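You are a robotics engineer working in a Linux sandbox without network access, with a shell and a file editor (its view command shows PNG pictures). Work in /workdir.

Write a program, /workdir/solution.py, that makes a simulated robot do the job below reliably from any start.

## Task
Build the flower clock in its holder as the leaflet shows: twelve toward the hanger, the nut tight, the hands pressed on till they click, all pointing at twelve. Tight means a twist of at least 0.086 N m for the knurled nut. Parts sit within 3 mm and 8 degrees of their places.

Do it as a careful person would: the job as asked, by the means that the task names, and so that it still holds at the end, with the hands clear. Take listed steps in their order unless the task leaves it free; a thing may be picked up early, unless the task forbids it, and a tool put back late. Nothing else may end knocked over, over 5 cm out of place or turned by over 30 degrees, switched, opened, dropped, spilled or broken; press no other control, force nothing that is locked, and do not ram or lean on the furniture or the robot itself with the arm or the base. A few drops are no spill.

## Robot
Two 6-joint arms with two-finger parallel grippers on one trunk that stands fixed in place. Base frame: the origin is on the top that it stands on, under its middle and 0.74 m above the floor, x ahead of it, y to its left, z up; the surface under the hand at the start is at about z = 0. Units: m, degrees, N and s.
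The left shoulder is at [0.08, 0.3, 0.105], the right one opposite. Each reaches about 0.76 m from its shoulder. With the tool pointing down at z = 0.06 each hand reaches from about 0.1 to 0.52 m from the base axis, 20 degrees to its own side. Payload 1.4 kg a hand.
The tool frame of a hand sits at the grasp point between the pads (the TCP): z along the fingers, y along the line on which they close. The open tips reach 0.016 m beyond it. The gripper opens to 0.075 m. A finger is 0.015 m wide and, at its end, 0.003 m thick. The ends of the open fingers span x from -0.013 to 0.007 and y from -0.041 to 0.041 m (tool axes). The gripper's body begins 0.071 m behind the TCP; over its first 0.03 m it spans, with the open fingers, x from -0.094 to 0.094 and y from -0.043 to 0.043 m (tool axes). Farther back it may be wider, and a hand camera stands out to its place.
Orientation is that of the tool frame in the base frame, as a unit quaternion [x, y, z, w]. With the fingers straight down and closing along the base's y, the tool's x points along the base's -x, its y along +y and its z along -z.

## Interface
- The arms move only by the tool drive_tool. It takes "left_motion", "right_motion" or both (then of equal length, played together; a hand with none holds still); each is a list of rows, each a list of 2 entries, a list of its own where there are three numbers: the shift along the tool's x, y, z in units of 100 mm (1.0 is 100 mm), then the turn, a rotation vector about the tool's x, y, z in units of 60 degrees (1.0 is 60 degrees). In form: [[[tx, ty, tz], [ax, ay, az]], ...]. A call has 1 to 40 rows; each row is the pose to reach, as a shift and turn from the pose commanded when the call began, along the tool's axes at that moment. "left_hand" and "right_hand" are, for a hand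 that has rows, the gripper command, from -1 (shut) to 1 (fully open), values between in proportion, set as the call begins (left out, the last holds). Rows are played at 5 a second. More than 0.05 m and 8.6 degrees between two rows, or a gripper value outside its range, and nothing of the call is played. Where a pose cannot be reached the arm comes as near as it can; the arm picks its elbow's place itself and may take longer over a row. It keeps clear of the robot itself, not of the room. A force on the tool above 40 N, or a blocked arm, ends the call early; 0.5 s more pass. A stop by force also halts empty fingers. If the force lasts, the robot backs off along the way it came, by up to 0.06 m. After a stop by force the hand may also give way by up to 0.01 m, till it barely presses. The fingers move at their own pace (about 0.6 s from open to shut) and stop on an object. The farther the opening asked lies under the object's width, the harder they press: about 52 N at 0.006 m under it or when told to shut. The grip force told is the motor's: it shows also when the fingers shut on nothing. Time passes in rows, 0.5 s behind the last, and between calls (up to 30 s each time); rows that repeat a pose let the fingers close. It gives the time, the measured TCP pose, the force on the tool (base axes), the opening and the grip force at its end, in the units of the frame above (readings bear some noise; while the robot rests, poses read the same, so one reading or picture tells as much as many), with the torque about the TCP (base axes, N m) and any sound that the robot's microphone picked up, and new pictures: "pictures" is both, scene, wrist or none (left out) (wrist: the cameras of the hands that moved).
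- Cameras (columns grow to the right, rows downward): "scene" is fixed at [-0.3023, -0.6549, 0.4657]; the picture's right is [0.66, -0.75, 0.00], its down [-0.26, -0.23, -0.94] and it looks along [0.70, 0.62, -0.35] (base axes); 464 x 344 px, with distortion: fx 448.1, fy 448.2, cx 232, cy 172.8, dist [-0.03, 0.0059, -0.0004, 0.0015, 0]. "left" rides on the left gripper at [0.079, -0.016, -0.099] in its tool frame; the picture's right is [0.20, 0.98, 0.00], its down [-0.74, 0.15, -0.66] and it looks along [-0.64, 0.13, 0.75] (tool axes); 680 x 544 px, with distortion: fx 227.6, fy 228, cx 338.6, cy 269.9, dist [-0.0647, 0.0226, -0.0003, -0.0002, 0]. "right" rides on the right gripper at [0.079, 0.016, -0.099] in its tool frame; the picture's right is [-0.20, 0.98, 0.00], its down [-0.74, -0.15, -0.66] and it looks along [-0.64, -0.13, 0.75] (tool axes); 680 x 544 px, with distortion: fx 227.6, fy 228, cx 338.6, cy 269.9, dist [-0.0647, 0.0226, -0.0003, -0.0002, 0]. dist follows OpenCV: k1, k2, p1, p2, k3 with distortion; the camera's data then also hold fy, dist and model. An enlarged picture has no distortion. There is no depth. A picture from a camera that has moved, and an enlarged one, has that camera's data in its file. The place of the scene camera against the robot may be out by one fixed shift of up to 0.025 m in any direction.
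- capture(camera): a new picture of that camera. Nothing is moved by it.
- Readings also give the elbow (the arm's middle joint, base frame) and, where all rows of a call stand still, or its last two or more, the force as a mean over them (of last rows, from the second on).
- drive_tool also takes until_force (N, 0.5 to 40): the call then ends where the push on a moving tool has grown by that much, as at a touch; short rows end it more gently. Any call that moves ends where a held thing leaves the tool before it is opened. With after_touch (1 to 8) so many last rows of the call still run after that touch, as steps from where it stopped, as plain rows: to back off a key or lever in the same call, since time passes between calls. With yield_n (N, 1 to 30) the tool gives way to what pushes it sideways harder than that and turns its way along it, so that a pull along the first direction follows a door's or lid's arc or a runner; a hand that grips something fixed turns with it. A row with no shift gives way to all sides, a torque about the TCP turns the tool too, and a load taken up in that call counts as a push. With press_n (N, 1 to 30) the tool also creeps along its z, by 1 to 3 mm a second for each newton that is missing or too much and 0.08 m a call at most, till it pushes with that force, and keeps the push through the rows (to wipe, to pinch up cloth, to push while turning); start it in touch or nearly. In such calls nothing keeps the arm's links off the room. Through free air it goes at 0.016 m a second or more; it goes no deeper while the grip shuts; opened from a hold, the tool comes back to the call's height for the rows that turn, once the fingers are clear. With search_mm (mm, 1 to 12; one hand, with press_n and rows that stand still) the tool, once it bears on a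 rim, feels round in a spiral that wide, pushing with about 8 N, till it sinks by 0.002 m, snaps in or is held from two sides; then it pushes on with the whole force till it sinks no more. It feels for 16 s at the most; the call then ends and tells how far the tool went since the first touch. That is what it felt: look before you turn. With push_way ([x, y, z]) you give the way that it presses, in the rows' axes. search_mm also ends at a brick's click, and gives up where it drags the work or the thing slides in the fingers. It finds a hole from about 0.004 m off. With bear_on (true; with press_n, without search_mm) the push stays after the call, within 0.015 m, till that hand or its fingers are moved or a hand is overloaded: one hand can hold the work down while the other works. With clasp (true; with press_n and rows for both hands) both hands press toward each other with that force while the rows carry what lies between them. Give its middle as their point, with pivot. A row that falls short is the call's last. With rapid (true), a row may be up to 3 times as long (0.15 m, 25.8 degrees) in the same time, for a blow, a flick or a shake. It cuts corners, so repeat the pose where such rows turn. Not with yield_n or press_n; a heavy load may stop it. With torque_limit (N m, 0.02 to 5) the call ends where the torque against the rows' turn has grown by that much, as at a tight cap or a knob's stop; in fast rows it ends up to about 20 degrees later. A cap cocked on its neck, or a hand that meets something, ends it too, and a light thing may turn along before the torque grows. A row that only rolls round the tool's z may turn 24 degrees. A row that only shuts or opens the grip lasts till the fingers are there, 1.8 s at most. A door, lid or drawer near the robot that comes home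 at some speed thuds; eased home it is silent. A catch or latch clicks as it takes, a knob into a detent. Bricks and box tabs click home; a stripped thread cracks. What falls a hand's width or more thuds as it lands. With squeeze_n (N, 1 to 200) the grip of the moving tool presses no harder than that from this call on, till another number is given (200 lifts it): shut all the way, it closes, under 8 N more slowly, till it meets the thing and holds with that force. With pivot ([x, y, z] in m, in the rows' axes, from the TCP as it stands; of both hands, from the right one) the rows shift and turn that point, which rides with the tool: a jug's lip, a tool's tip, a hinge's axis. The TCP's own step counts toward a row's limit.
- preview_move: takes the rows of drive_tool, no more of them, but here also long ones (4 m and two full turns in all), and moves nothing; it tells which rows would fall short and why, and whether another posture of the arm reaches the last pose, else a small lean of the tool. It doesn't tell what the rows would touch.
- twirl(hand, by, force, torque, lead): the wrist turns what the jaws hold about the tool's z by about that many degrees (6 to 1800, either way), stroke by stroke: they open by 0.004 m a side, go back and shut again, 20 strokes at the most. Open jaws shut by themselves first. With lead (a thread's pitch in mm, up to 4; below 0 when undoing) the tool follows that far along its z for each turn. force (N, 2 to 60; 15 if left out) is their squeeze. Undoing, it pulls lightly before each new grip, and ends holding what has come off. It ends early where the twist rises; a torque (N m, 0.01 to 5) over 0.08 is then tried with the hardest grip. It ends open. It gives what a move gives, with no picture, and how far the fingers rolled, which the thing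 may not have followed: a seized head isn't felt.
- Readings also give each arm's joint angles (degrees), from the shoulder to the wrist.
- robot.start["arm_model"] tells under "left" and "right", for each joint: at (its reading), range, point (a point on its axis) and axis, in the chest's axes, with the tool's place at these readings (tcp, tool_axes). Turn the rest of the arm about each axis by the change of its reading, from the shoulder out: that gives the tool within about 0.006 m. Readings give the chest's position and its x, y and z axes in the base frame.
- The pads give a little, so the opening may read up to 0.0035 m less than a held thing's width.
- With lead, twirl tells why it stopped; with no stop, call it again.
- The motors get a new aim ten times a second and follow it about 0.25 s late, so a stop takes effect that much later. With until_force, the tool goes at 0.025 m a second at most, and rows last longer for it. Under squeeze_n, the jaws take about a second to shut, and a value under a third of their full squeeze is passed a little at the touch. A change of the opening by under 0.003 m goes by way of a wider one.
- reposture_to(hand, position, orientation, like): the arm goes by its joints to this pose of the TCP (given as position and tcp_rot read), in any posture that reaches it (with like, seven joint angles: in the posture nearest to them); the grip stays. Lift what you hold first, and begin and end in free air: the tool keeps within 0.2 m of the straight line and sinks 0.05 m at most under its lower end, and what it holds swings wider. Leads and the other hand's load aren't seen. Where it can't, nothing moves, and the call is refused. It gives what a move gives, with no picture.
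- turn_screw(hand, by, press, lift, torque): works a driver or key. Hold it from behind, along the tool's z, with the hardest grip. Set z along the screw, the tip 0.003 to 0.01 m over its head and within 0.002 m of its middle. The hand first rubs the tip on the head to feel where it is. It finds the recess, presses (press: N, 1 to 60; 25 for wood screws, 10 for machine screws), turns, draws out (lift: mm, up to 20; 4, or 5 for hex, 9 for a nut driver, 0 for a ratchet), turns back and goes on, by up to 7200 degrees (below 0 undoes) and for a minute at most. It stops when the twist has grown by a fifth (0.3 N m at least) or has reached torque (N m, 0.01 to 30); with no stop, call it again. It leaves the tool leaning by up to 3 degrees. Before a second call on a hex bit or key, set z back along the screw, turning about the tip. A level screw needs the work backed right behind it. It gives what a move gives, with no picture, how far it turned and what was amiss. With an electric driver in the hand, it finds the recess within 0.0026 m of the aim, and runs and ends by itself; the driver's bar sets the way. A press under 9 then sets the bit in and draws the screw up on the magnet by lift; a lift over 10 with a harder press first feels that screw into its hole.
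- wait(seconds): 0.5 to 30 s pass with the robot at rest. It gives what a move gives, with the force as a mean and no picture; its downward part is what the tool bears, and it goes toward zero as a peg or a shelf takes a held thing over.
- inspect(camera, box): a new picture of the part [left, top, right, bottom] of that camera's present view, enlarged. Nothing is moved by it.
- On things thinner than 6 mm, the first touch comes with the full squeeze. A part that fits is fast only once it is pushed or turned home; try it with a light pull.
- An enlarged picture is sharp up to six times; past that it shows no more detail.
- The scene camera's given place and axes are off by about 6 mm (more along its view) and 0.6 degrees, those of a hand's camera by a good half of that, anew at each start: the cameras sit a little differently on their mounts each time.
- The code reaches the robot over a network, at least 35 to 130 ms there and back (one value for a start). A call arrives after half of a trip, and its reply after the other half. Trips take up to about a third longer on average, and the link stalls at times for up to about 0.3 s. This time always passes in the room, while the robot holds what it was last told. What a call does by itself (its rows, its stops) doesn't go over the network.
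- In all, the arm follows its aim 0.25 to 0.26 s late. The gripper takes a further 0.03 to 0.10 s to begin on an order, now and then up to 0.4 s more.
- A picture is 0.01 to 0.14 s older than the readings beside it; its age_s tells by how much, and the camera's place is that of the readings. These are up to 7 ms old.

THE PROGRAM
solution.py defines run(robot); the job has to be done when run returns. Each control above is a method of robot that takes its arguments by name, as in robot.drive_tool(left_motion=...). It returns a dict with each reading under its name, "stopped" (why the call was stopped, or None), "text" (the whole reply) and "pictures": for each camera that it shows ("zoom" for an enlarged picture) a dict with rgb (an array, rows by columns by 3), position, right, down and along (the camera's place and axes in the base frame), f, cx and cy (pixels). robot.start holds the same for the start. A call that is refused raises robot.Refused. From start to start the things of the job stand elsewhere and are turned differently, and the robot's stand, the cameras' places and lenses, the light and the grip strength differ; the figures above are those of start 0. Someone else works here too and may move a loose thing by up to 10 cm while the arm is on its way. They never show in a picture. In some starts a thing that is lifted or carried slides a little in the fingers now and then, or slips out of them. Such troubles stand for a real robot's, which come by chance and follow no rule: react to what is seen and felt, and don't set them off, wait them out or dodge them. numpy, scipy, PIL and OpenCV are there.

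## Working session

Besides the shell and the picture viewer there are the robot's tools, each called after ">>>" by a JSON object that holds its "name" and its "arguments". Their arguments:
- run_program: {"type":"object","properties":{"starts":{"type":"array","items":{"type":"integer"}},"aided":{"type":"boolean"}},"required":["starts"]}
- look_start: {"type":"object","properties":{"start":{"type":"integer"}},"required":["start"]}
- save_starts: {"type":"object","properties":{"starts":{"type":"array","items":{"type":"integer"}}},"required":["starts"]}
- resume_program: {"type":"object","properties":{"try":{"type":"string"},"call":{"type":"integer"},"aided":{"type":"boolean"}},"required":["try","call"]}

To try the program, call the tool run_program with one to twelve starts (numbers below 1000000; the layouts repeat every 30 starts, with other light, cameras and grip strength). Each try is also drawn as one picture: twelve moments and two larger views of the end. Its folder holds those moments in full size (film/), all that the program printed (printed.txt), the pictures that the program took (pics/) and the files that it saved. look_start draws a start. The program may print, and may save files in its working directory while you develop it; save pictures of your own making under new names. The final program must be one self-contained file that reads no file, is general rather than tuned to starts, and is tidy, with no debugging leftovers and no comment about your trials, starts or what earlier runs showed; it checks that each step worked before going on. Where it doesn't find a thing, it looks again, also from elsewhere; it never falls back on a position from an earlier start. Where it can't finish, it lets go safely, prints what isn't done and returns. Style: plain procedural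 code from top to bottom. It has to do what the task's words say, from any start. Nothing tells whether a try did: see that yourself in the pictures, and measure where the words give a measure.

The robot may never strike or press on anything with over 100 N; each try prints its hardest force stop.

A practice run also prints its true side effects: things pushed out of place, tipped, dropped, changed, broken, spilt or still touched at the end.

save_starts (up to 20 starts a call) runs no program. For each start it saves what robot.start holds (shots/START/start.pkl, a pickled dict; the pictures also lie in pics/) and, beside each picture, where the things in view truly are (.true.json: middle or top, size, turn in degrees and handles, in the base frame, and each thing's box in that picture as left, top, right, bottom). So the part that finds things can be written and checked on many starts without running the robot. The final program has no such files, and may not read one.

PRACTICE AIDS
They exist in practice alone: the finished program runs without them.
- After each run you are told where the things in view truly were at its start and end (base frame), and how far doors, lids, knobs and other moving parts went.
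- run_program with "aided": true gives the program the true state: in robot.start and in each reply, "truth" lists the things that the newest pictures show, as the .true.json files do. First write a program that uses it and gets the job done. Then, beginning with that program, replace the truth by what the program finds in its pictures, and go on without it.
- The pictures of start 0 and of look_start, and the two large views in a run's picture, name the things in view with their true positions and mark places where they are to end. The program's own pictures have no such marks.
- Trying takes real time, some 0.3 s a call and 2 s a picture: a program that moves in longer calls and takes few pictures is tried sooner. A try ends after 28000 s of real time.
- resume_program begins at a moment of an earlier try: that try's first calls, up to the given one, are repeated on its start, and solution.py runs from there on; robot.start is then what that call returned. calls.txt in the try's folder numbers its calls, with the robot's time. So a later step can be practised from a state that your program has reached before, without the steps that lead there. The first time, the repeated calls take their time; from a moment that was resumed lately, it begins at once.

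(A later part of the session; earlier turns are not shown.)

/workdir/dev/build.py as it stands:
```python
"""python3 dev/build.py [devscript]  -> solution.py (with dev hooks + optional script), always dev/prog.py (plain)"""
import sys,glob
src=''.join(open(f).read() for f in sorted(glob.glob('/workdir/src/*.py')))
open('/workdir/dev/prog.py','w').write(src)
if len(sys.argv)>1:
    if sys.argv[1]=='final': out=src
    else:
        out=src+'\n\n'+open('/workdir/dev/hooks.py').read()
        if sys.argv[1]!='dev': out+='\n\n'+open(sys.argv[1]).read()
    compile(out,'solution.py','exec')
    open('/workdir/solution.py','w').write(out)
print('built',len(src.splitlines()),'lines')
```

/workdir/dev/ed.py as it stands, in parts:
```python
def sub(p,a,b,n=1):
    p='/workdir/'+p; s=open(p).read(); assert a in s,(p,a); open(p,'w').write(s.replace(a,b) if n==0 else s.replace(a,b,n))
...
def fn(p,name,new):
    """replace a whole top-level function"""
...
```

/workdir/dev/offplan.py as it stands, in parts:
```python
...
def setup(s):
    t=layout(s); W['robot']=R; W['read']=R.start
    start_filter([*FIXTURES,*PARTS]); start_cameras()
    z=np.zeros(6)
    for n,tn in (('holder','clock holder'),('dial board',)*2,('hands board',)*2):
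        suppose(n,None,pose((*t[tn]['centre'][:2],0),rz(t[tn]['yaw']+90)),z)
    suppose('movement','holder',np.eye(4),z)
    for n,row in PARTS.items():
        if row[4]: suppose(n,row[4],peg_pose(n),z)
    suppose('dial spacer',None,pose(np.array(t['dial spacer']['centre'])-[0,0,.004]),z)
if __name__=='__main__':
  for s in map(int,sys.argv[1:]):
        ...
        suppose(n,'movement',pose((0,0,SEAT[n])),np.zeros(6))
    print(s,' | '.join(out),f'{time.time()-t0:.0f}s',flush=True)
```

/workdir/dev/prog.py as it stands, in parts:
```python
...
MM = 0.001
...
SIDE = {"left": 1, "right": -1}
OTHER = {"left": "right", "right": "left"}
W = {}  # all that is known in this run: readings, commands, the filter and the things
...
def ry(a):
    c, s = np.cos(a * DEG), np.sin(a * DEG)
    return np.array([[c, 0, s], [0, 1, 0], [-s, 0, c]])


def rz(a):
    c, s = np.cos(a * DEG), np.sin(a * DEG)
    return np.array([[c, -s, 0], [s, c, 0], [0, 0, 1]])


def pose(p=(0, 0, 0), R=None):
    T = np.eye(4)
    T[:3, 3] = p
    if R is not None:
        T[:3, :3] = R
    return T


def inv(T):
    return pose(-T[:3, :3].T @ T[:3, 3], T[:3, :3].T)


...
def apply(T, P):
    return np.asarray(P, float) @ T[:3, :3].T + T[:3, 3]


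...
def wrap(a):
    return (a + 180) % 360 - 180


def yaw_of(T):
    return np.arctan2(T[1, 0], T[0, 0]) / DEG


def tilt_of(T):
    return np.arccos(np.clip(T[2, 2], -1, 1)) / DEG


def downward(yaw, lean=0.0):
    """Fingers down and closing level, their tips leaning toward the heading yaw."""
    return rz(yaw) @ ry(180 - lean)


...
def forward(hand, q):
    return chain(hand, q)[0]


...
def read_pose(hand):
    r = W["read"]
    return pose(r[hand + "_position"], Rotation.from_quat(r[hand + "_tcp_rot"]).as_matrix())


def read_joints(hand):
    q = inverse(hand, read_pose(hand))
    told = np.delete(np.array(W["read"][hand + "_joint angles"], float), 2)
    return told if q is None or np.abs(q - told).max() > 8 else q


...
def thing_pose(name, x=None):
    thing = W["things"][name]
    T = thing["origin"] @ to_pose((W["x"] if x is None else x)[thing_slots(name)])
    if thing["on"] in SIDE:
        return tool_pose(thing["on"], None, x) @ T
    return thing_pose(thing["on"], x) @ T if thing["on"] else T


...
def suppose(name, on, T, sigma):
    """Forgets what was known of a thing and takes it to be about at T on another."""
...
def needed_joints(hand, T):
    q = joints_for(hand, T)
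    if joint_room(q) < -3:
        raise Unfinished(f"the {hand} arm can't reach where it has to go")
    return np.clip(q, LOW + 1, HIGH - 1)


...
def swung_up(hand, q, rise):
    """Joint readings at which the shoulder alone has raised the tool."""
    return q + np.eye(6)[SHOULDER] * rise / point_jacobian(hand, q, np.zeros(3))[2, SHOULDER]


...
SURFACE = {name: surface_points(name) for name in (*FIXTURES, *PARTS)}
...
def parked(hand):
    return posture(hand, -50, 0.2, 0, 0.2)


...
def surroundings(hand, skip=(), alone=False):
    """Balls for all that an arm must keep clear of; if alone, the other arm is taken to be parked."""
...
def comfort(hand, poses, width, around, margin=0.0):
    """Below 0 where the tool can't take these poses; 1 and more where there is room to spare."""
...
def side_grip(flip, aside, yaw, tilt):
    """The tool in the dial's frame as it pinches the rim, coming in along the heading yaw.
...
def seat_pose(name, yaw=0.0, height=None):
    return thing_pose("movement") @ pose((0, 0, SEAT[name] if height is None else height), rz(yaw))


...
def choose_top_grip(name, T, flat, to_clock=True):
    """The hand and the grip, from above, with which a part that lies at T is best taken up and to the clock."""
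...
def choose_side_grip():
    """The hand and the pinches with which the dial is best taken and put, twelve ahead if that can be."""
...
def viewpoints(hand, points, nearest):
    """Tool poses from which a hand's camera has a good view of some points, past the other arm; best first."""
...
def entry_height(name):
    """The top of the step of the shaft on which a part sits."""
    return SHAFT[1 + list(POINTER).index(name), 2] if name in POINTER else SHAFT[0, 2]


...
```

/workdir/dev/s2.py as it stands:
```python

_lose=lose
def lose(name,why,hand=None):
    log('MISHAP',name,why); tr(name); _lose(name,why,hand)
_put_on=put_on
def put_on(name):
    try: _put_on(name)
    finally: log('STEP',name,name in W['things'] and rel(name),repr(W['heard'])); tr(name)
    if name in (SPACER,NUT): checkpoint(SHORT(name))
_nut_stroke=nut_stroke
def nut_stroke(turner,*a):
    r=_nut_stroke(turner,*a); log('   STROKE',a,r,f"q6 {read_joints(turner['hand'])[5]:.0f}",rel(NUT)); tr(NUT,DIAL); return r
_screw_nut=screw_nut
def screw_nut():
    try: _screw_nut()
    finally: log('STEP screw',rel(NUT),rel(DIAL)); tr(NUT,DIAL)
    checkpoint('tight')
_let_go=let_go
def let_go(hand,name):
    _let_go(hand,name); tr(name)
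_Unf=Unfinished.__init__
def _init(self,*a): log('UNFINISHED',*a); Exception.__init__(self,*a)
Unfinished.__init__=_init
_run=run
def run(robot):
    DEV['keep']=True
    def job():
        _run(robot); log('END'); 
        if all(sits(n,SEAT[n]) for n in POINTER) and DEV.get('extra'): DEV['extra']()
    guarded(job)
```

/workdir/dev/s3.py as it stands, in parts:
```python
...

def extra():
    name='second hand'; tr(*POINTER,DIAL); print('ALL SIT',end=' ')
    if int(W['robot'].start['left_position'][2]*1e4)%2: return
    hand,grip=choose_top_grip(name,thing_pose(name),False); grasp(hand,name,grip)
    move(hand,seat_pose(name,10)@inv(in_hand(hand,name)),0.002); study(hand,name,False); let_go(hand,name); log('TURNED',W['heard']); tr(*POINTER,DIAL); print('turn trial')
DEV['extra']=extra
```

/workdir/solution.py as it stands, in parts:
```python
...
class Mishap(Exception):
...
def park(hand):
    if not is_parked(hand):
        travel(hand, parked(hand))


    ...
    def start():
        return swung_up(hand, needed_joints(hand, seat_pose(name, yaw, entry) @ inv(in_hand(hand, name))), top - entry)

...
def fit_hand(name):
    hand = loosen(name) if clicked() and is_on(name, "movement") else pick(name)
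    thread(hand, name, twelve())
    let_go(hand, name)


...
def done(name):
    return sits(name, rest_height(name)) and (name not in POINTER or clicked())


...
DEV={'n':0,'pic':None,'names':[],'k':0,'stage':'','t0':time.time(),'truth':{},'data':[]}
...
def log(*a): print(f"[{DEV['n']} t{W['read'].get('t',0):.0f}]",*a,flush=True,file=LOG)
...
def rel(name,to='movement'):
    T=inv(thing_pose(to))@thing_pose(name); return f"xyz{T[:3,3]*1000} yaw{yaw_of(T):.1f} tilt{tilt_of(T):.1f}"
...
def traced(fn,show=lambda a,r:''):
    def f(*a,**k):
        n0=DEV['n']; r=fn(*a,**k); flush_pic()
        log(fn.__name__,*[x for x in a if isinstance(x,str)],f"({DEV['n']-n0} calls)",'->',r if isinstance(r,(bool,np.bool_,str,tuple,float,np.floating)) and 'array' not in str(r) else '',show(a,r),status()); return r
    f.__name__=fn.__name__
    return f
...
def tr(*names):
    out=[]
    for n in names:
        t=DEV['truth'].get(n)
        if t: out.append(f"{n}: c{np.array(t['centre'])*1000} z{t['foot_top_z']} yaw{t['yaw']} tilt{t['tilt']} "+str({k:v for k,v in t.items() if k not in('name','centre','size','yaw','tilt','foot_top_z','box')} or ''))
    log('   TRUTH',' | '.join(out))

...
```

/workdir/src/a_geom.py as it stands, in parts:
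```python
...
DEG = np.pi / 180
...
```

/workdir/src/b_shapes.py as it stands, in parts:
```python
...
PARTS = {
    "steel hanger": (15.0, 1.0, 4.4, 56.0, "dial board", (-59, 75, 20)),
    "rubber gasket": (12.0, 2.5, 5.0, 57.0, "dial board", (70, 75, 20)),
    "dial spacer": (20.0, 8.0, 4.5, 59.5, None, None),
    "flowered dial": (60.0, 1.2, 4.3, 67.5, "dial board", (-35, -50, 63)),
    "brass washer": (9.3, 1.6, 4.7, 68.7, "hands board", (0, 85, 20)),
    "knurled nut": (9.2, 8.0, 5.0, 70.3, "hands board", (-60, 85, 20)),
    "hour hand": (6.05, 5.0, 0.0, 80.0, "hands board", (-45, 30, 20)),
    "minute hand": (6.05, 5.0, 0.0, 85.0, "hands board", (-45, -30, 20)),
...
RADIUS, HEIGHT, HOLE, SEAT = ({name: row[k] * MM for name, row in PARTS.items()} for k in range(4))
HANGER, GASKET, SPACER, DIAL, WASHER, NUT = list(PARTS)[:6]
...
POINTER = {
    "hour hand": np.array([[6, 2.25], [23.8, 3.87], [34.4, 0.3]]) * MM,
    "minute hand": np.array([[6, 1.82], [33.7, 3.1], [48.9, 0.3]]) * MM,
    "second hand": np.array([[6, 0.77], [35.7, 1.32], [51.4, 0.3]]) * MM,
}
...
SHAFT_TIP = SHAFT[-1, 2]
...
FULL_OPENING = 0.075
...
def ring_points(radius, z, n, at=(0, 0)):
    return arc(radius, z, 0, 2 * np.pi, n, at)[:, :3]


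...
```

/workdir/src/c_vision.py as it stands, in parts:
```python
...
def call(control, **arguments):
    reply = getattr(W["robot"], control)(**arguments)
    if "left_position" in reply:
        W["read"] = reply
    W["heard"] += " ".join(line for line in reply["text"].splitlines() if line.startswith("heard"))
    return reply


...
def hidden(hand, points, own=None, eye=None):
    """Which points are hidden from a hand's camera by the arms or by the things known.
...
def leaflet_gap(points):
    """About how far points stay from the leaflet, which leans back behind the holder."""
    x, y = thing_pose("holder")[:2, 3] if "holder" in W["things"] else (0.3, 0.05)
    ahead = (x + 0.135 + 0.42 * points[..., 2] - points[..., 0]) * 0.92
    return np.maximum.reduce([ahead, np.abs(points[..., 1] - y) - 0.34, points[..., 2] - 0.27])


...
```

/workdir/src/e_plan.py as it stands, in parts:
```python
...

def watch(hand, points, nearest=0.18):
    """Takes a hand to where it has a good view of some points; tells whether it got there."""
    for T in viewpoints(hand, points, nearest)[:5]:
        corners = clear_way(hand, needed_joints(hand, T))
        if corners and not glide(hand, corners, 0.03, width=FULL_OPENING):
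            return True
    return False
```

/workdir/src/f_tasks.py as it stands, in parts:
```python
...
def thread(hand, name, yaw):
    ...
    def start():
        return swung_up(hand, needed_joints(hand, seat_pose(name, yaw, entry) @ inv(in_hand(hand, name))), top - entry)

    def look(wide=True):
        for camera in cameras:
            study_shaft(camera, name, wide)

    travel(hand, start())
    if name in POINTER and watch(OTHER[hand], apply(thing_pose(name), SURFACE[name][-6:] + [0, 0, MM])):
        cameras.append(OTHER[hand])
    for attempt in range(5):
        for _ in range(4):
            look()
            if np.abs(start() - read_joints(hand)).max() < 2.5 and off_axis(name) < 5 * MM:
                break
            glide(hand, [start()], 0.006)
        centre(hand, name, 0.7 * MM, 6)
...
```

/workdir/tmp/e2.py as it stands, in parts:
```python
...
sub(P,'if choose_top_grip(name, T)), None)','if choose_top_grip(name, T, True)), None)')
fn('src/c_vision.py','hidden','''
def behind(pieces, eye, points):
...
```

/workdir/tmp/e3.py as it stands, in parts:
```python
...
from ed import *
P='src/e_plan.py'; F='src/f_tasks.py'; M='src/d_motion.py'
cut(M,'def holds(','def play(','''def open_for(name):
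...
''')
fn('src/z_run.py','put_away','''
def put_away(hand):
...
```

```bash
cd /workdir/dev; cat > t_watch.py <<'E'
from offplan import *
import offplan
def put_arm(hand,q,w):
    T=forward(hand,q); r=dict(W['read']); r[hand+'_position']=T[:3,3]; r[hand+'_tcp_rot']=Rotation.from_matrix(T[:3,:3]).as_quat(); r[hand+'_joint angles']=np.insert(q,2,0); r[hand+'_width']=w; W['read']=r
if __name__=='__main__':
  for s in map(int,sys.argv[1:]):
    setup(s); out=[]; t0=time.time()
    for n in PARTS:
        if n in POINTER:
            for h in SIDE: put_arm(h,parked(h),0.075)
            hand,grip=choose_top_grip(n,thing_pose(n),False); e=entry_height(n)
            put_arm(hand,swung_up(hand,needed_joints(hand,seat_pose(n,0,e)@grip),SHAFT_TIP+.012-e),0.011); suppose(n,hand,inv(grip),np.zeros(6))
            pts=apply(thing_pose(n),SURFACE[n][-6:]+[0,0,MM]); v=viewpoints(OTHER[hand],pts,0.18)
            if v:
                eye=(v[0]@W['mount'][OTHER[hand]])[:3,3]; d=pts.mean(0)-eye
                out.append(f"{hand[0]}{180-tilt_of(grip):.0f} n{len(v)} hid{hidden(OTHER[hand],pts,eye=eye).sum()} d{np.linalg.norm(d):.2f} hd{np.degrees(np.arctan2(d[1],d[0])):.0f} st{np.degrees(np.arcsin(-d[2]/np.linalg.norm(d))):.0f}")
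            else: out.append(f'{hand[0]} NONE')
        suppose(n,'movement',pose((0,0,SEAT[n])),np.zeros(6))
    print(s,thing_pose('holder')[:2,3]*1000,' | '.join(out),f'{time.time()-t0:.0f}s',flush=True)
E
python3 t_watch.py 0 1 2 3 4 5 6 7 8 9 > ../tmp/a.txt & python3 t_watch.py 10 11 12 13 14 15 16 17 18 19 > ../tmp/b.txt; wait; cat ../tmp/a.txt ../tmp/b.txt
cat > t_trunk.py <<'E'
from offplan import *
setup(9)
for x,y in ((.057,-.057),(.057,.057),(.075,0),(0,-.075),(.02,.08),(.09,-.02),(.08,-.12),(.08,-.2),(0.0,-.17),(.16,-.3),(.17,0),(.45,-.1),(.42,.19),(.28,.12),(.47,-.3)):
    suppose(SPACER,None,pose((x,y,0)),np.zeros(6)); t0=time.time()
    o=choose_top_grip(SPACER,thing_pose(SPACER),True); o2=o or choose_top_grip(SPACER,thing_pose(SPACER),True,False)
    print(x,y,o2 and f"{o2[0]} lean{180-tilt_of(o2[1]):.0f} yaw{wrap(yaw_of(o2[1])+180):.0f} direct={bool(o)}",f'{time.time()-t0:.1f}s')
E
python3 t_trunk.py
```

```text
0 [355. -10.] r NONE | r NONE | r NONE 2s
1 [355. -10.] r NONE | r NONE | r NONE 2s
2 [355.  40.] r NONE | r NONE | r NONE 3s
3 [355.  90.] r NONE | r NONE | r NONE 3s
4 [355. -10.] r NONE | r NONE | r NONE 2s
5 [355. 190.] l NONE | l NONE | l NONE 2s
6 [305.  40.] r NONE | r NONE | r NONE 2s
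7 [355. -10.] r NONE | r NONE | r NONE 2s
8 [305.  40.] r NONE | r NONE | r NONE 2s
9 [355. 190.] l NONE | l NONE | r NONE 2s
10 [305.  40.] r NONE | r NONE | r NONE 3s
11 [355.  90.] r NONE | r NONE | r NONE 4s
12 [305. -10.] r NONE | r NONE | r NONE 2s
13 [305.  40.] r NONE | r NONE | r NONE 2s
14 [355.  90.] r NONE | r NONE | r NONE 3s
15 [305. -60.] r NONE | r NONE | r NONE 2s
16 [305.  90.] l NONE | r NONE | r NONE 3s
17 [355.  90.] r NONE | r NONE | r NONE 3s
18 [355.  90.] r NONE | r NONE | r NONE 3s
19 [305.  40.] r NONE | r NONE | r NONE 2s
0.057 -0.057 right lean40 yaw105 direct=True 2.8s
0.057 0.057 left lean40 yaw-105 direct=True 4.0s
0.075 0 left lean40 yaw-150 direct=True 4.4s
0 -0.075 right lean40 yaw105 direct=True 3.5s
0.02 0.08 left lean40 yaw-90 direct=True 4.0s
0.09 -0.02 right lean35 yaw165 direct=True 5.3s
0.08 -0.12 left lean10 yaw-105 direct=True 0.8s
0.08 -0.2 left lean40 yaw-105 direct=True 3.0s
0.0 -0.17 left lean20 yaw-135 direct=True 3.8s
0.16 -0.3 right lean20 yaw-45 direct=False 4.6s
0.17 0 left lean10 yaw-75 direct=True 0.9s
0.45 -0.1 left lean25 yaw-45 direct=True 2.5s
0.42 0.19 left lean0 yaw15 direct=True 2.6s
0.28 0.12 left lean10 yaw30 direct=True 3.1s
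0.47 -0.3 right lean35 yaw0 direct=True 3.6s
```

```bash
cd /workdir/dev; cat > t_watch2.py <<'E'
from t_watch import *
for s in (0,3,5,15):
    setup(s)
    for n in list(PARTS)[:6]: suppose(n,'movement',pose((0,0,SEAT[n])),np.zeros(6))
    n='hour hand'
    for h in SIDE: put_arm(h,parked(h),0.075)
    hand,grip=choose_top_grip(n,thing_pose(n),False); e=entry_height(n); o=OTHER[hand]
    put_arm(hand,swung_up(hand,needed_joints(hand,seat_pose(n,0,e)@grip),SHAFT_TIP+.012-e),0.011); suppose(n,hand,inv(grip),np.zeros(6))
    pts=apply(thing_pose(n),SURFACE[n][-6:]+[0,0,MM]); around=surroundings(o); res=[]
    for d in (.18,.22,.26,.3,.35):
      for heading in range(-180,180,15):
        for steep in (25,36,48,60):
          for ask in (-60,-40,-20,0,20,40,60):
            for lean in (0,15,30,45):
                eye=pts.mean(0)-d*(rz(heading)@ry(steep))[:,0]; R=downward(heading+ask,lean); T=pose(eye-R@W['mount'][o][:3,3],R)
                P=apply(inv(T@W['mount'][o]),pts.mean(0))
                if P[2]<=0 or abs(P[0]/P[2])>1.1 or not -0.9<P[1]/P[2]<0.1: continue
                if P[1]/P[2]>-0.45 and abs(P[0]/P[2])<0.8: continue
                if comfort(o,[T],FULL_OPENING,around,0.015)>0 and hidden(o,pts,eye=eye).sum()<=2: res.append((d,heading,steep,ask,lean,round(P[0]/P[2],1),round(P[1]/P[2],1)))
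      if len(res)>8: break
    print(s,o,len(res),[tuple(map(float,r)) for r in res[:14]])
E
python3 t_watch2.py
```

```text
0 left 13 [(0.22, -105.0, 25.0, 40.0, 45.0, -0.9, -0.7), (0.22, -90.0, 25.0, 40.0, 15.0, -0.9, -0.1), (0.22, -90.0, 25.0, 40.0, 30.0, -0.9, -0.4), (0.22, -90.0, 25.0, 40.0, 45.0, -0.9, -0.7), (0.22, -75.0, 25.0, 40.0, 15.0, -0.9, -0.1), (0.22, -75.0, 25.0, 40.0, 30.0, -0.9, -0.4), (0.22, -75.0, 25.0, 40.0, 45.0, -0.9, -0.7), (0.22, -60.0, 25.0, 40.0, 15.0, -0.9, -0.1), (0.22, -60.0, 25.0, 40.0, 30.0, -0.9, -0.4), (0.22, -60.0, 25.0, 40.0, 45.0, -0.9, -0.7), (0.22, -45.0, 25.0, 40.0, 15.0, -0.9, -0.1), (0.22, -45.0, 25.0, 40.0, 30.0, -0.9, -0.4), (0.22, -45.0, 25.0, 40.0, 45.0, -0.9, -0.7)]
3 left 21 [(0.18, -105.0, 25.0, 40.0, 30.0, -0.9, -0.4), (0.18, -90.0, 25.0, 40.0, 15.0, -0.9, -0.1), (0.18, -90.0, 25.0, 40.0, 30.0, -0.9, -0.4), (0.18, -75.0, 25.0, 40.0, 15.0, -0.9, -0.1), (0.18, -60.0, 25.0, 40.0, 15.0, -0.9, -0.1), (0.22, -105.0, 25.0, 40.0, 45.0, -0.9, -0.7), (0.22, -105.0, 36.0, 40.0, 30.0, -0.8, -0.6), (0.22, -90.0, 25.0, 40.0, 15.0, -0.9, -0.1), (0.22, -90.0, 25.0, 40.0, 30.0, -0.9, -0.4), (0.22, -90.0, 25.0, 40.0, 45.0, -0.9, -0.7), (0.22, -90.0, 36.0, 40.0, 30.0, -0.8, -0.6), (0.22, -75.0, 25.0, 40.0, 15.0, -0.9, -0.1), (0.22, -75.0, 25.0, 40.0, 30.0, -0.9, -0.4), (0.22, -75.0, 25.0, 40.0, 45.0, -0.9, -0.7)]
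5 right 20 [(0.22, 45.0, 25.0, -40.0, 15.0, 0.9, -0.1), (0.22, 45.0, 25.0, -40.0, 30.0, 0.9, -0.4), (0.22, 60.0, 25.0, -40.0, 15.0, 0.9, -0.1), (0.22, 60.0, 25.0, -40.0, 30.0, 0.9, -0.4), (0.22, 60.0, 25.0, -40.0, 45.0, 0.9, -0.7), (0.22, 75.0, 25.0, -40.0, 30.0, 0.9, -0.4), (0.22, 75.0, 25.0, -40.0, 45.0, 0.9, -0.7), (0.22, 90.0, 25.0, -40.0, 45.0, 0.9, -0.7), (0.26, 45.0, 25.0, -40.0, 15.0, 0.9, -0.1), (0.26, 45.0, 25.0, -40.0, 30.0, 0.9, -0.4), (0.26, 45.0, 25.0, -40.0, 45.0, 0.9, -0.7), (0.26, 45.0, 36.0, -40.0, 30.0, 0.8, -0.6), (0.26, 60.0, 25.0, -40.0, 15.0, 0.9, -0.1), (0.26, 60.0, 25.0, -40.0, 30.0, 0.9, -0.4)]
15 left 15 [(0.22, -105.0, 25.0, 40.0, 45.0, -0.9, -0.7), (0.22, -90.0, 25.0, 40.0, 15.0, -0.9, -0.1), (0.22, -90.0, 25.0, 40.0, 30.0, -0.9, -0.4), (0.22, -90.0, 25.0, 40.0, 45.0, -0.9, -0.7), (0.22, -75.0, 25.0, 40.0, 15.0, -0.9, -0.1), (0.22, -75.0, 25.0, 40.0, 30.0, -0.9, -0.4), (0.22, -75.0, 25.0, 40.0, 45.0, -0.9, -0.7), (0.22, -75.0, 36.0, 40.0, 30.0, -0.8, -0.6), (0.22, -60.0, 25.0, 40.0, 15.0, -0.9, -0.1), (0.22, -60.0, 25.0, 40.0, 30.0, -0.9, -0.4), (0.22, -60.0, 25.0, 40.0, 45.0, -0.9, -0.7), (0.22, -60.0, 36.0, 40.0, 30.0, -0.8, -0.6), (0.22, -45.0, 25.0, 40.0, 15.0, -0.9, -0.1), (0.22, -45.0, 25.0, 40.0, 30.0, -0.9, -0.4)]
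```

```bash
cd /workdir; cat > tmp/e1.py <<'E'
import sys; sys.path.insert(0,'/workdir/dev')
from ed import *
B,C,E_,F,Z=('src/'+n for n in ('b_shapes.py','c_vision.py','e_plan.py','f_tasks.py','z_run.py'))
fn(E_,'viewpoints','''def viewpoints(hand, points, nearest, ahead):
    """Tool poses from which a hand's camera has a good view of some points, past the other arm; best first.

    The hand may be turned aside from the view; ahead is what it is worth to look along the robot's x.
    """
    around, options = surroundings(hand), []
    for distance, aside in product(nearest + np.array([0, 0.04, 0.09, 0.14]), (0, 38, -38)):
        for heading, steep in product(range(-180, 180, 15), (26, 36, 48, 60, 72)):
            eye = points.mean(0) - distance * (rz(heading) @ ry(steep))[:, 0]
            R = downward(heading + aside, 76 - steep - 0.45 * abs(aside))
            T = pose(eye - R @ W["mount"][hand][:3, 3], R)
            worth = steep / 200 + ahead * np.cos(heading * DEG) - 4 * (distance - nearest) - abs(aside) / 200
            if len(options) < 5 or worth + 1 > options[4][0]:
                room = comfort(hand, [T], FULL_OPENING, around, 0.015)
                if room > 0:
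                    options.append((worth + min(room, 1) - 3 * hidden(hand, points, eye=eye).mean(), T))
                    options.sort(key=lambda o: -o[0])
    return [T for _, T in options[:5]]
''')
sub(E_,"def watch(hand, points, nearest=0.18):","def watch(hand, points, nearest=0.18, ahead=0.0):")
sub(E_,"viewpoints(hand, points, nearest)[:5]:","viewpoints(hand, points, nearest, ahead):")
sub(F,"SURFACE[name][-6:] + [0, 0, MM])):","SURFACE[name][-5:] + [0, 0, MM]), 0.18, 0.5):")
E
python3 tmp/e1.py; head -20 src/a_geom.py
```

```text
"""Builds the flower clock: hanger, gasket, spacer, dial, washer, nut, then the three hands.

The arms are soft and their readings are off by millimetres, so all fits are steered by the hand
cameras.  Outlines of known shapes are matched in the pictures, and a Kalman filter keeps the arms'
errors and the poses of all things.  Lengths are in metres and joint angles in degrees.
"""
import cv2
import numpy as np
from scipy.spatial import ConvexHull
from scipy.spatial.transform import Rotation

MM = 0.001
DEG = np.pi / 180
SIDE = {"left": 1, "right": -1}
OTHER = {"left": "right", "right": "left"}

W = {}  # all that is known in this run: readings, commands, the filter and the things


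class Unfinished(Exception):
```

```bash
cd /workdir; sed -i 's/^import cv2$/from itertools import product\n\nimport cv2/' src/a_geom.py; python3 dev/build.py dev/s2.py; cd dev; python3 - <<'E'
s=open('t_watch.py').read()
s=s.replace("SURFACE[n][-6:]+[0,0,MM]); v=viewpoints(OTHER[hand],pts,0.18)","SURFACE[n][-5:]+[0,0,MM]); v=viewpoints(OTHER[hand],pts,0.18,0.5)")
s=s.replace("        suppose(n,'movement',pose((0,0,SEAT[n]))","""        if n==DIAL:
            for h in SIDE: put_arm(h,parked(h),0.075)
            _,hand,_,put=choose_side_grip(); grip=side_grip(*put); put_arm(hand,needed_joints(hand,seat_pose(n,0,SHAFT_TIP+.018)@grip),0.001); suppose(n,hand,inv(grip),np.zeros(6))
            pts=apply(thing_pose(DIAL), np.vstack([ring_points(0.055, 0.003, 12), ring_points(0.003, 0.003, 4)])); v=viewpoints(OTHER[hand],pts,0.18,0)
            eye=(v[0]@W['mount'][OTHER[hand]])[:3,3]; d=pts.mean(0)-eye
            out.append(f"D hid{hidden(OTHER[hand],pts,eye=eye).sum()} d{np.linalg.norm(d):.2f} hd{np.degrees(np.arctan2(d[1],d[0])):.0f}/{wrap(yaw_of(v[0])+180):.0f} st{np.degrees(np.arcsin(-d[2]/np.linalg.norm(d))):.0f}")
        suppose(n,'movement',pose((0,0,SEAT[n]))""")
open('t_watch.py','w').write(s)
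E
python3 t_watch.py 0 1 2 3 4 5 6 7 8 9 > ../tmp/a.txt & python3 t_watch.py 10 11 12 13 14 15 16 17 18 19 > ../tmp/b.txt; wait; cat ../tmp/a.txt ../tmp/b.txt
```

```text
built 2227 lines
0 [355. -10.] D hid1 d0.18 hd-90/-90 st48 | r10 n5 hid0 d0.27 hd-60 st36 | r10 n5 hid0 d0.27 hd-45 st26 | r10 n5 hid0 d0.27 hd-45 st26 26s
1 [355. -10.] D hid1 d0.18 hd-90/-90 st48 | r10 n5 hid0 d0.27 hd-60 st36 | r10 n5 hid0 d0.27 hd-45 st26 | r10 n5 hid0 d0.27 hd-45 st26 14s
2 [355.  40.] D hid1 d0.18 hd-90/-90 st48 | r15 n5 hid0 d0.22 hd-60 st26 | r15 n5 hid0 d0.22 hd-60 st26 | r15 n5 hid0 d0.22 hd-60 st26 16s
3 [355.  90.] D hid1 d0.18 hd-45/-45 st60 | r25 n5 hid0 d0.22 hd-60 st26 | r25 n5 hid0 d0.22 hd-60 st26 | r25 n5 hid0 d0.22 hd-60 st26 14s
4 [355. -10.] D hid1 d0.18 hd-90/-90 st48 | r10 n5 hid0 d0.27 hd-60 st36 | r10 n5 hid0 d0.27 hd-45 st26 | r10 n5 hid0 d0.27 hd-45 st26 14s
5 [355. 190.] D hid0 d0.18 hd135/97 st72 | l10 n5 hid0 d0.27 hd60 st26 | l15 n5 hid0 d0.22 hd60 st26 | l40 n5 hid0 d0.22 hd60 st26 19s
6 [305.  40.] D hid0 d0.18 hd-60/-60 st60 | r10 n5 hid0 d0.27 hd-75 st26 | r10 n5 hid0 d0.27 hd-45 st26 | r10 n5 hid0 d0.27 hd-45 st26 30s
7 [355. -10.] D hid1 d0.18 hd-90/-90 st48 | r10 n5 hid0 d0.27 hd-60 st36 | r10 n5 hid0 d0.27 hd-45 st26 | r10 n5 hid0 d0.27 hd-45 st26 16s
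8 [305.  40.] D hid1 d0.18 hd-60/-60 st60 | r10 n5 hid0 d0.27 hd-75 st26 | r10 n5 hid0 d0.27 hd-45 st26 | r10 n5 hid0 d0.27 hd-45 st26 32s
9 [355. 190.] D hid1 d0.18 hd-45/-45 st60 | l15 n5 hid0 d0.22 hd60 st26 | l35 n5 hid0 d0.22 hd60 st26 | r45 n5 hid0 d0.18 hd-60 st26 13s
10 [305.  40.] D hid1 d0.18 hd-60/-60 st60 | r10 n5 hid0 d0.27 hd-75 st26 | r10 n5 hid0 d0.27 hd-45 st26 | r10 n5 hid0 d0.22 hd-60 st26 33s
11 [355.  90.] D hid1 d0.18 hd-45/-45 st60 | r25 n5 hid0 d0.22 hd-60 st26 | r25 n5 hid0 d0.22 hd-60 st26 | r25 n5 hid0 d0.22 hd-60 st26 17s
12 [305. -10.] D hid1 d0.18 hd-90/-90 st48 | r10 n5 hid0 d0.27 hd-75 st26 | r10 n5 hid0 d0.22 hd-60 st26 | r10 n5 hid0 d0.27 hd-45 st26 13s
13 [305.  40.] D hid0 d0.18 hd-60/-60 st60 | r10 n5 hid0 d0.27 hd-75 st26 | r10 n5 hid0 d0.27 hd-45 st26 | r10 n5 hid0 d0.27 hd-45 st26 12s
14 [355.  90.] D hid1 d0.18 hd-45/-45 st60 | r25 n5 hid0 d0.22 hd-60 st26 | r25 n5 hid0 d0.22 hd-60 st26 | r25 n5 hid0 d0.22 hd-60 st26 17s
15 [305. -60.] D hid1 d0.18 hd-90/-90 st48 | r10 n5 hid0 d0.27 hd-75 st26 | r10 n5 hid0 d0.22 hd-60 st26 | r10 n5 hid0 d0.27 hd-45 st26 11s
16 [305.  90.] D hid2 d0.18 hd-75/-75 st60 | l10 n5 hid0 d0.27 hd60 st36 | r20 n5 hid0 d0.22 hd-60 st26 | r20 n5 hid0 d0.22 hd-60 st26 32s
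17 [355.  90.] D hid2 d0.18 hd-45/-45 st60 | r25 n5 hid0 d0.22 hd-60 st26 | r25 n5 hid0 d0.22 hd-60 st26 | r25 n5 hid0 d0.22 hd-60 st26 29s
18 [355.  90.] D hid1 d0.18 hd-45/-45 st60 | r25 n5 hid0 d0.22 hd-60 st26 | r25 n5 hid0 d0.22 hd-60 st26 | r25 n5 hid0 d0.22 hd-60 st26 19s
19 [305.  40.] D hid0 d0.18 hd-60/-60 st60 | r10 n5 hid0 d0.27 hd-75 st26 | r10 n5 hid0 d0.27 hd-45 st26 | r10 n5 hid0 d0.27 hd-45 st26 13s
```

```bash
cd /workdir; cat > tmp/e1.py <<'E'
import sys; sys.path.insert(0,'/workdir/dev')
from ed import *
B,C,E_,F,Z=('src/'+n for n in ('b_shapes.py','c_vision.py','e_plan.py','f_tasks.py','z_run.py'))
sub(E_,'''            worth = steep / 200 + ahead * np.cos(heading * DEG) - 4 * (distance - nearest) - abs(aside) / 200
''','''            backdrop = eye + (points - eye) * eye[2] / (eye[2] - points[:, 2:])
            worth = min(steep, 48) / 50 + steep / 200 + ahead * np.cos(heading * DEG) - (leaflet_gap(backdrop) < 0).mean()
            worth -= 4 * (distance - nearest) + abs(aside) / 200
''')
sub(E_,"The hand may be turned aside from the view; ahead is what it is worth to look along the robot's x.","The hand may be turned aside from the view. The white leaflet is a poor backdrop, and ahead is\n    what it is worth to look along the robot's x.")
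E
python3 tmp/e1.py; python3 dev/build.py dev/s2.py; cd dev; python3 t_watch.py 0 2 3 5 6  > ../tmp/a.txt & python3 t_watch.py 9 12 15 16 19 > ../tmp/b.txt; wait; cat ../tmp/a.txt ../tmp/b.txt
```

```text
built 2230 lines
0 [355. -10.] D hid1 d0.18 hd-90/-90 st48 | r10 n5 hid0 d0.27 hd-60 st36 | r10 n5 hid0 d0.27 hd-75 st36 | r10 n5 hid0 d0.27 hd-75 st36 17s
2 [355.  40.] D hid1 d0.18 hd-90/-90 st48 | r15 n5 hid0 d0.27 hd-60 st36 | r15 n5 hid0 d0.27 hd-60 st36 | r15 n5 hid0 d0.27 hd-75 st36 10s
3 [355.  90.] D hid1 d0.18 hd-90/-90 st48 | r25 n5 hid0 d0.27 hd-60 st36 | r25 n5 hid0 d0.27 hd-60 st36 | r25 n5 hid0 d0.22 hd-90 st36 11s
5 [355. 190.] D hid0 d0.18 hd135/97 st72 | l10 n5 hid0 d0.27 hd90 st26 | l15 n5 hid0 d0.22 hd75 st26 | l40 n5 hid0 d0.22 hd75 st26 14s
6 [305.  40.] D hid0 d0.18 hd-60/-60 st60 | r10 n5 hid0 d0.27 hd-60 st36 | r10 n5 hid0 d0.27 hd-60 st36 | r10 n5 hid0 d0.27 hd-75 st36 18s
9 [355. 190.] D hid1 d0.18 hd-75/-75 st48 | l15 n5 hid0 d0.22 hd75 st26 | l35 n5 hid0 d0.22 hd75 st26 | r45 n5 hid0 d0.18 hd-75 st36 12s
12 [305. -10.] D hid1 d0.18 hd-90/-90 st48 | r10 n5 hid0 d0.27 hd-60 st36 | r10 n5 hid0 d0.27 hd-75 st36 | r10 n5 hid0 d0.27 hd-75 st36 10s
15 [305. -60.] D hid1 d0.18 hd-90/-90 st48 | r10 n5 hid0 d0.27 hd-60 st36 | r10 n5 hid0 d0.27 hd-75 st36 | r10 n5 hid0 d0.27 hd-75 st36 8s
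16 [305.  90.] D hid2 d0.18 hd-75/-75 st60 | l10 n5 hid0 d0.27 hd60 st36 | r20 n5 hid0 d0.27 hd-60 st36 | r20 n5 hid0 d0.22 hd-90 st36 19s
19 [305.  40.] D hid0 d0.18 hd-60/-60 st60 | r10 n5 hid0 d0.27 hd-60 st36 | r10 n5 hid0 d0.27 hd-60 st36 | r10 n5 hid0 d0.27 hd-75 st36 10s
```

```bash
cd /workdir; python3 - <<'E'
s=open('dev/s2.py').read()
s=s.replace("_Unf=","""_loosen=loosen
def loosen(name):
    log('LOOSEN',name,rel(name)); r=_loosen(name); log('LOOSENED',W['heard']); tr(name,'clock movement'); return r
watch=traced(watch)
_Unf=""")
open('dev/s2.py','w').write(s)
s+='''
def extra():
    name='second hand'; tr(*POINTER,DIAL); print('ALL SIT',end=' ')
    if int(W['robot'].start['left_position'][2]*1e4)%2: return
    try: fit_hand(name)
    except Mishap as m: log('TURNED',m)
    log('TURNED',W['heard']); tr(*POINTER,DIAL); print('loosen trial',W['heard'],done(name))
    for h in SIDE: park(h)
DEV['extra']=extra
'''
open('dev/s3.py','w').write(s)
E
python3 dev/build.py dev/s3.py; python3 -c "import ast;ast.parse(open('solution.py').read())"; df -h /workdir | tail -1; du -sh runs
```

```text
built 2230 lines
/dev/vda        252G  9.3G   72G  12% /
7.8G	runs
```

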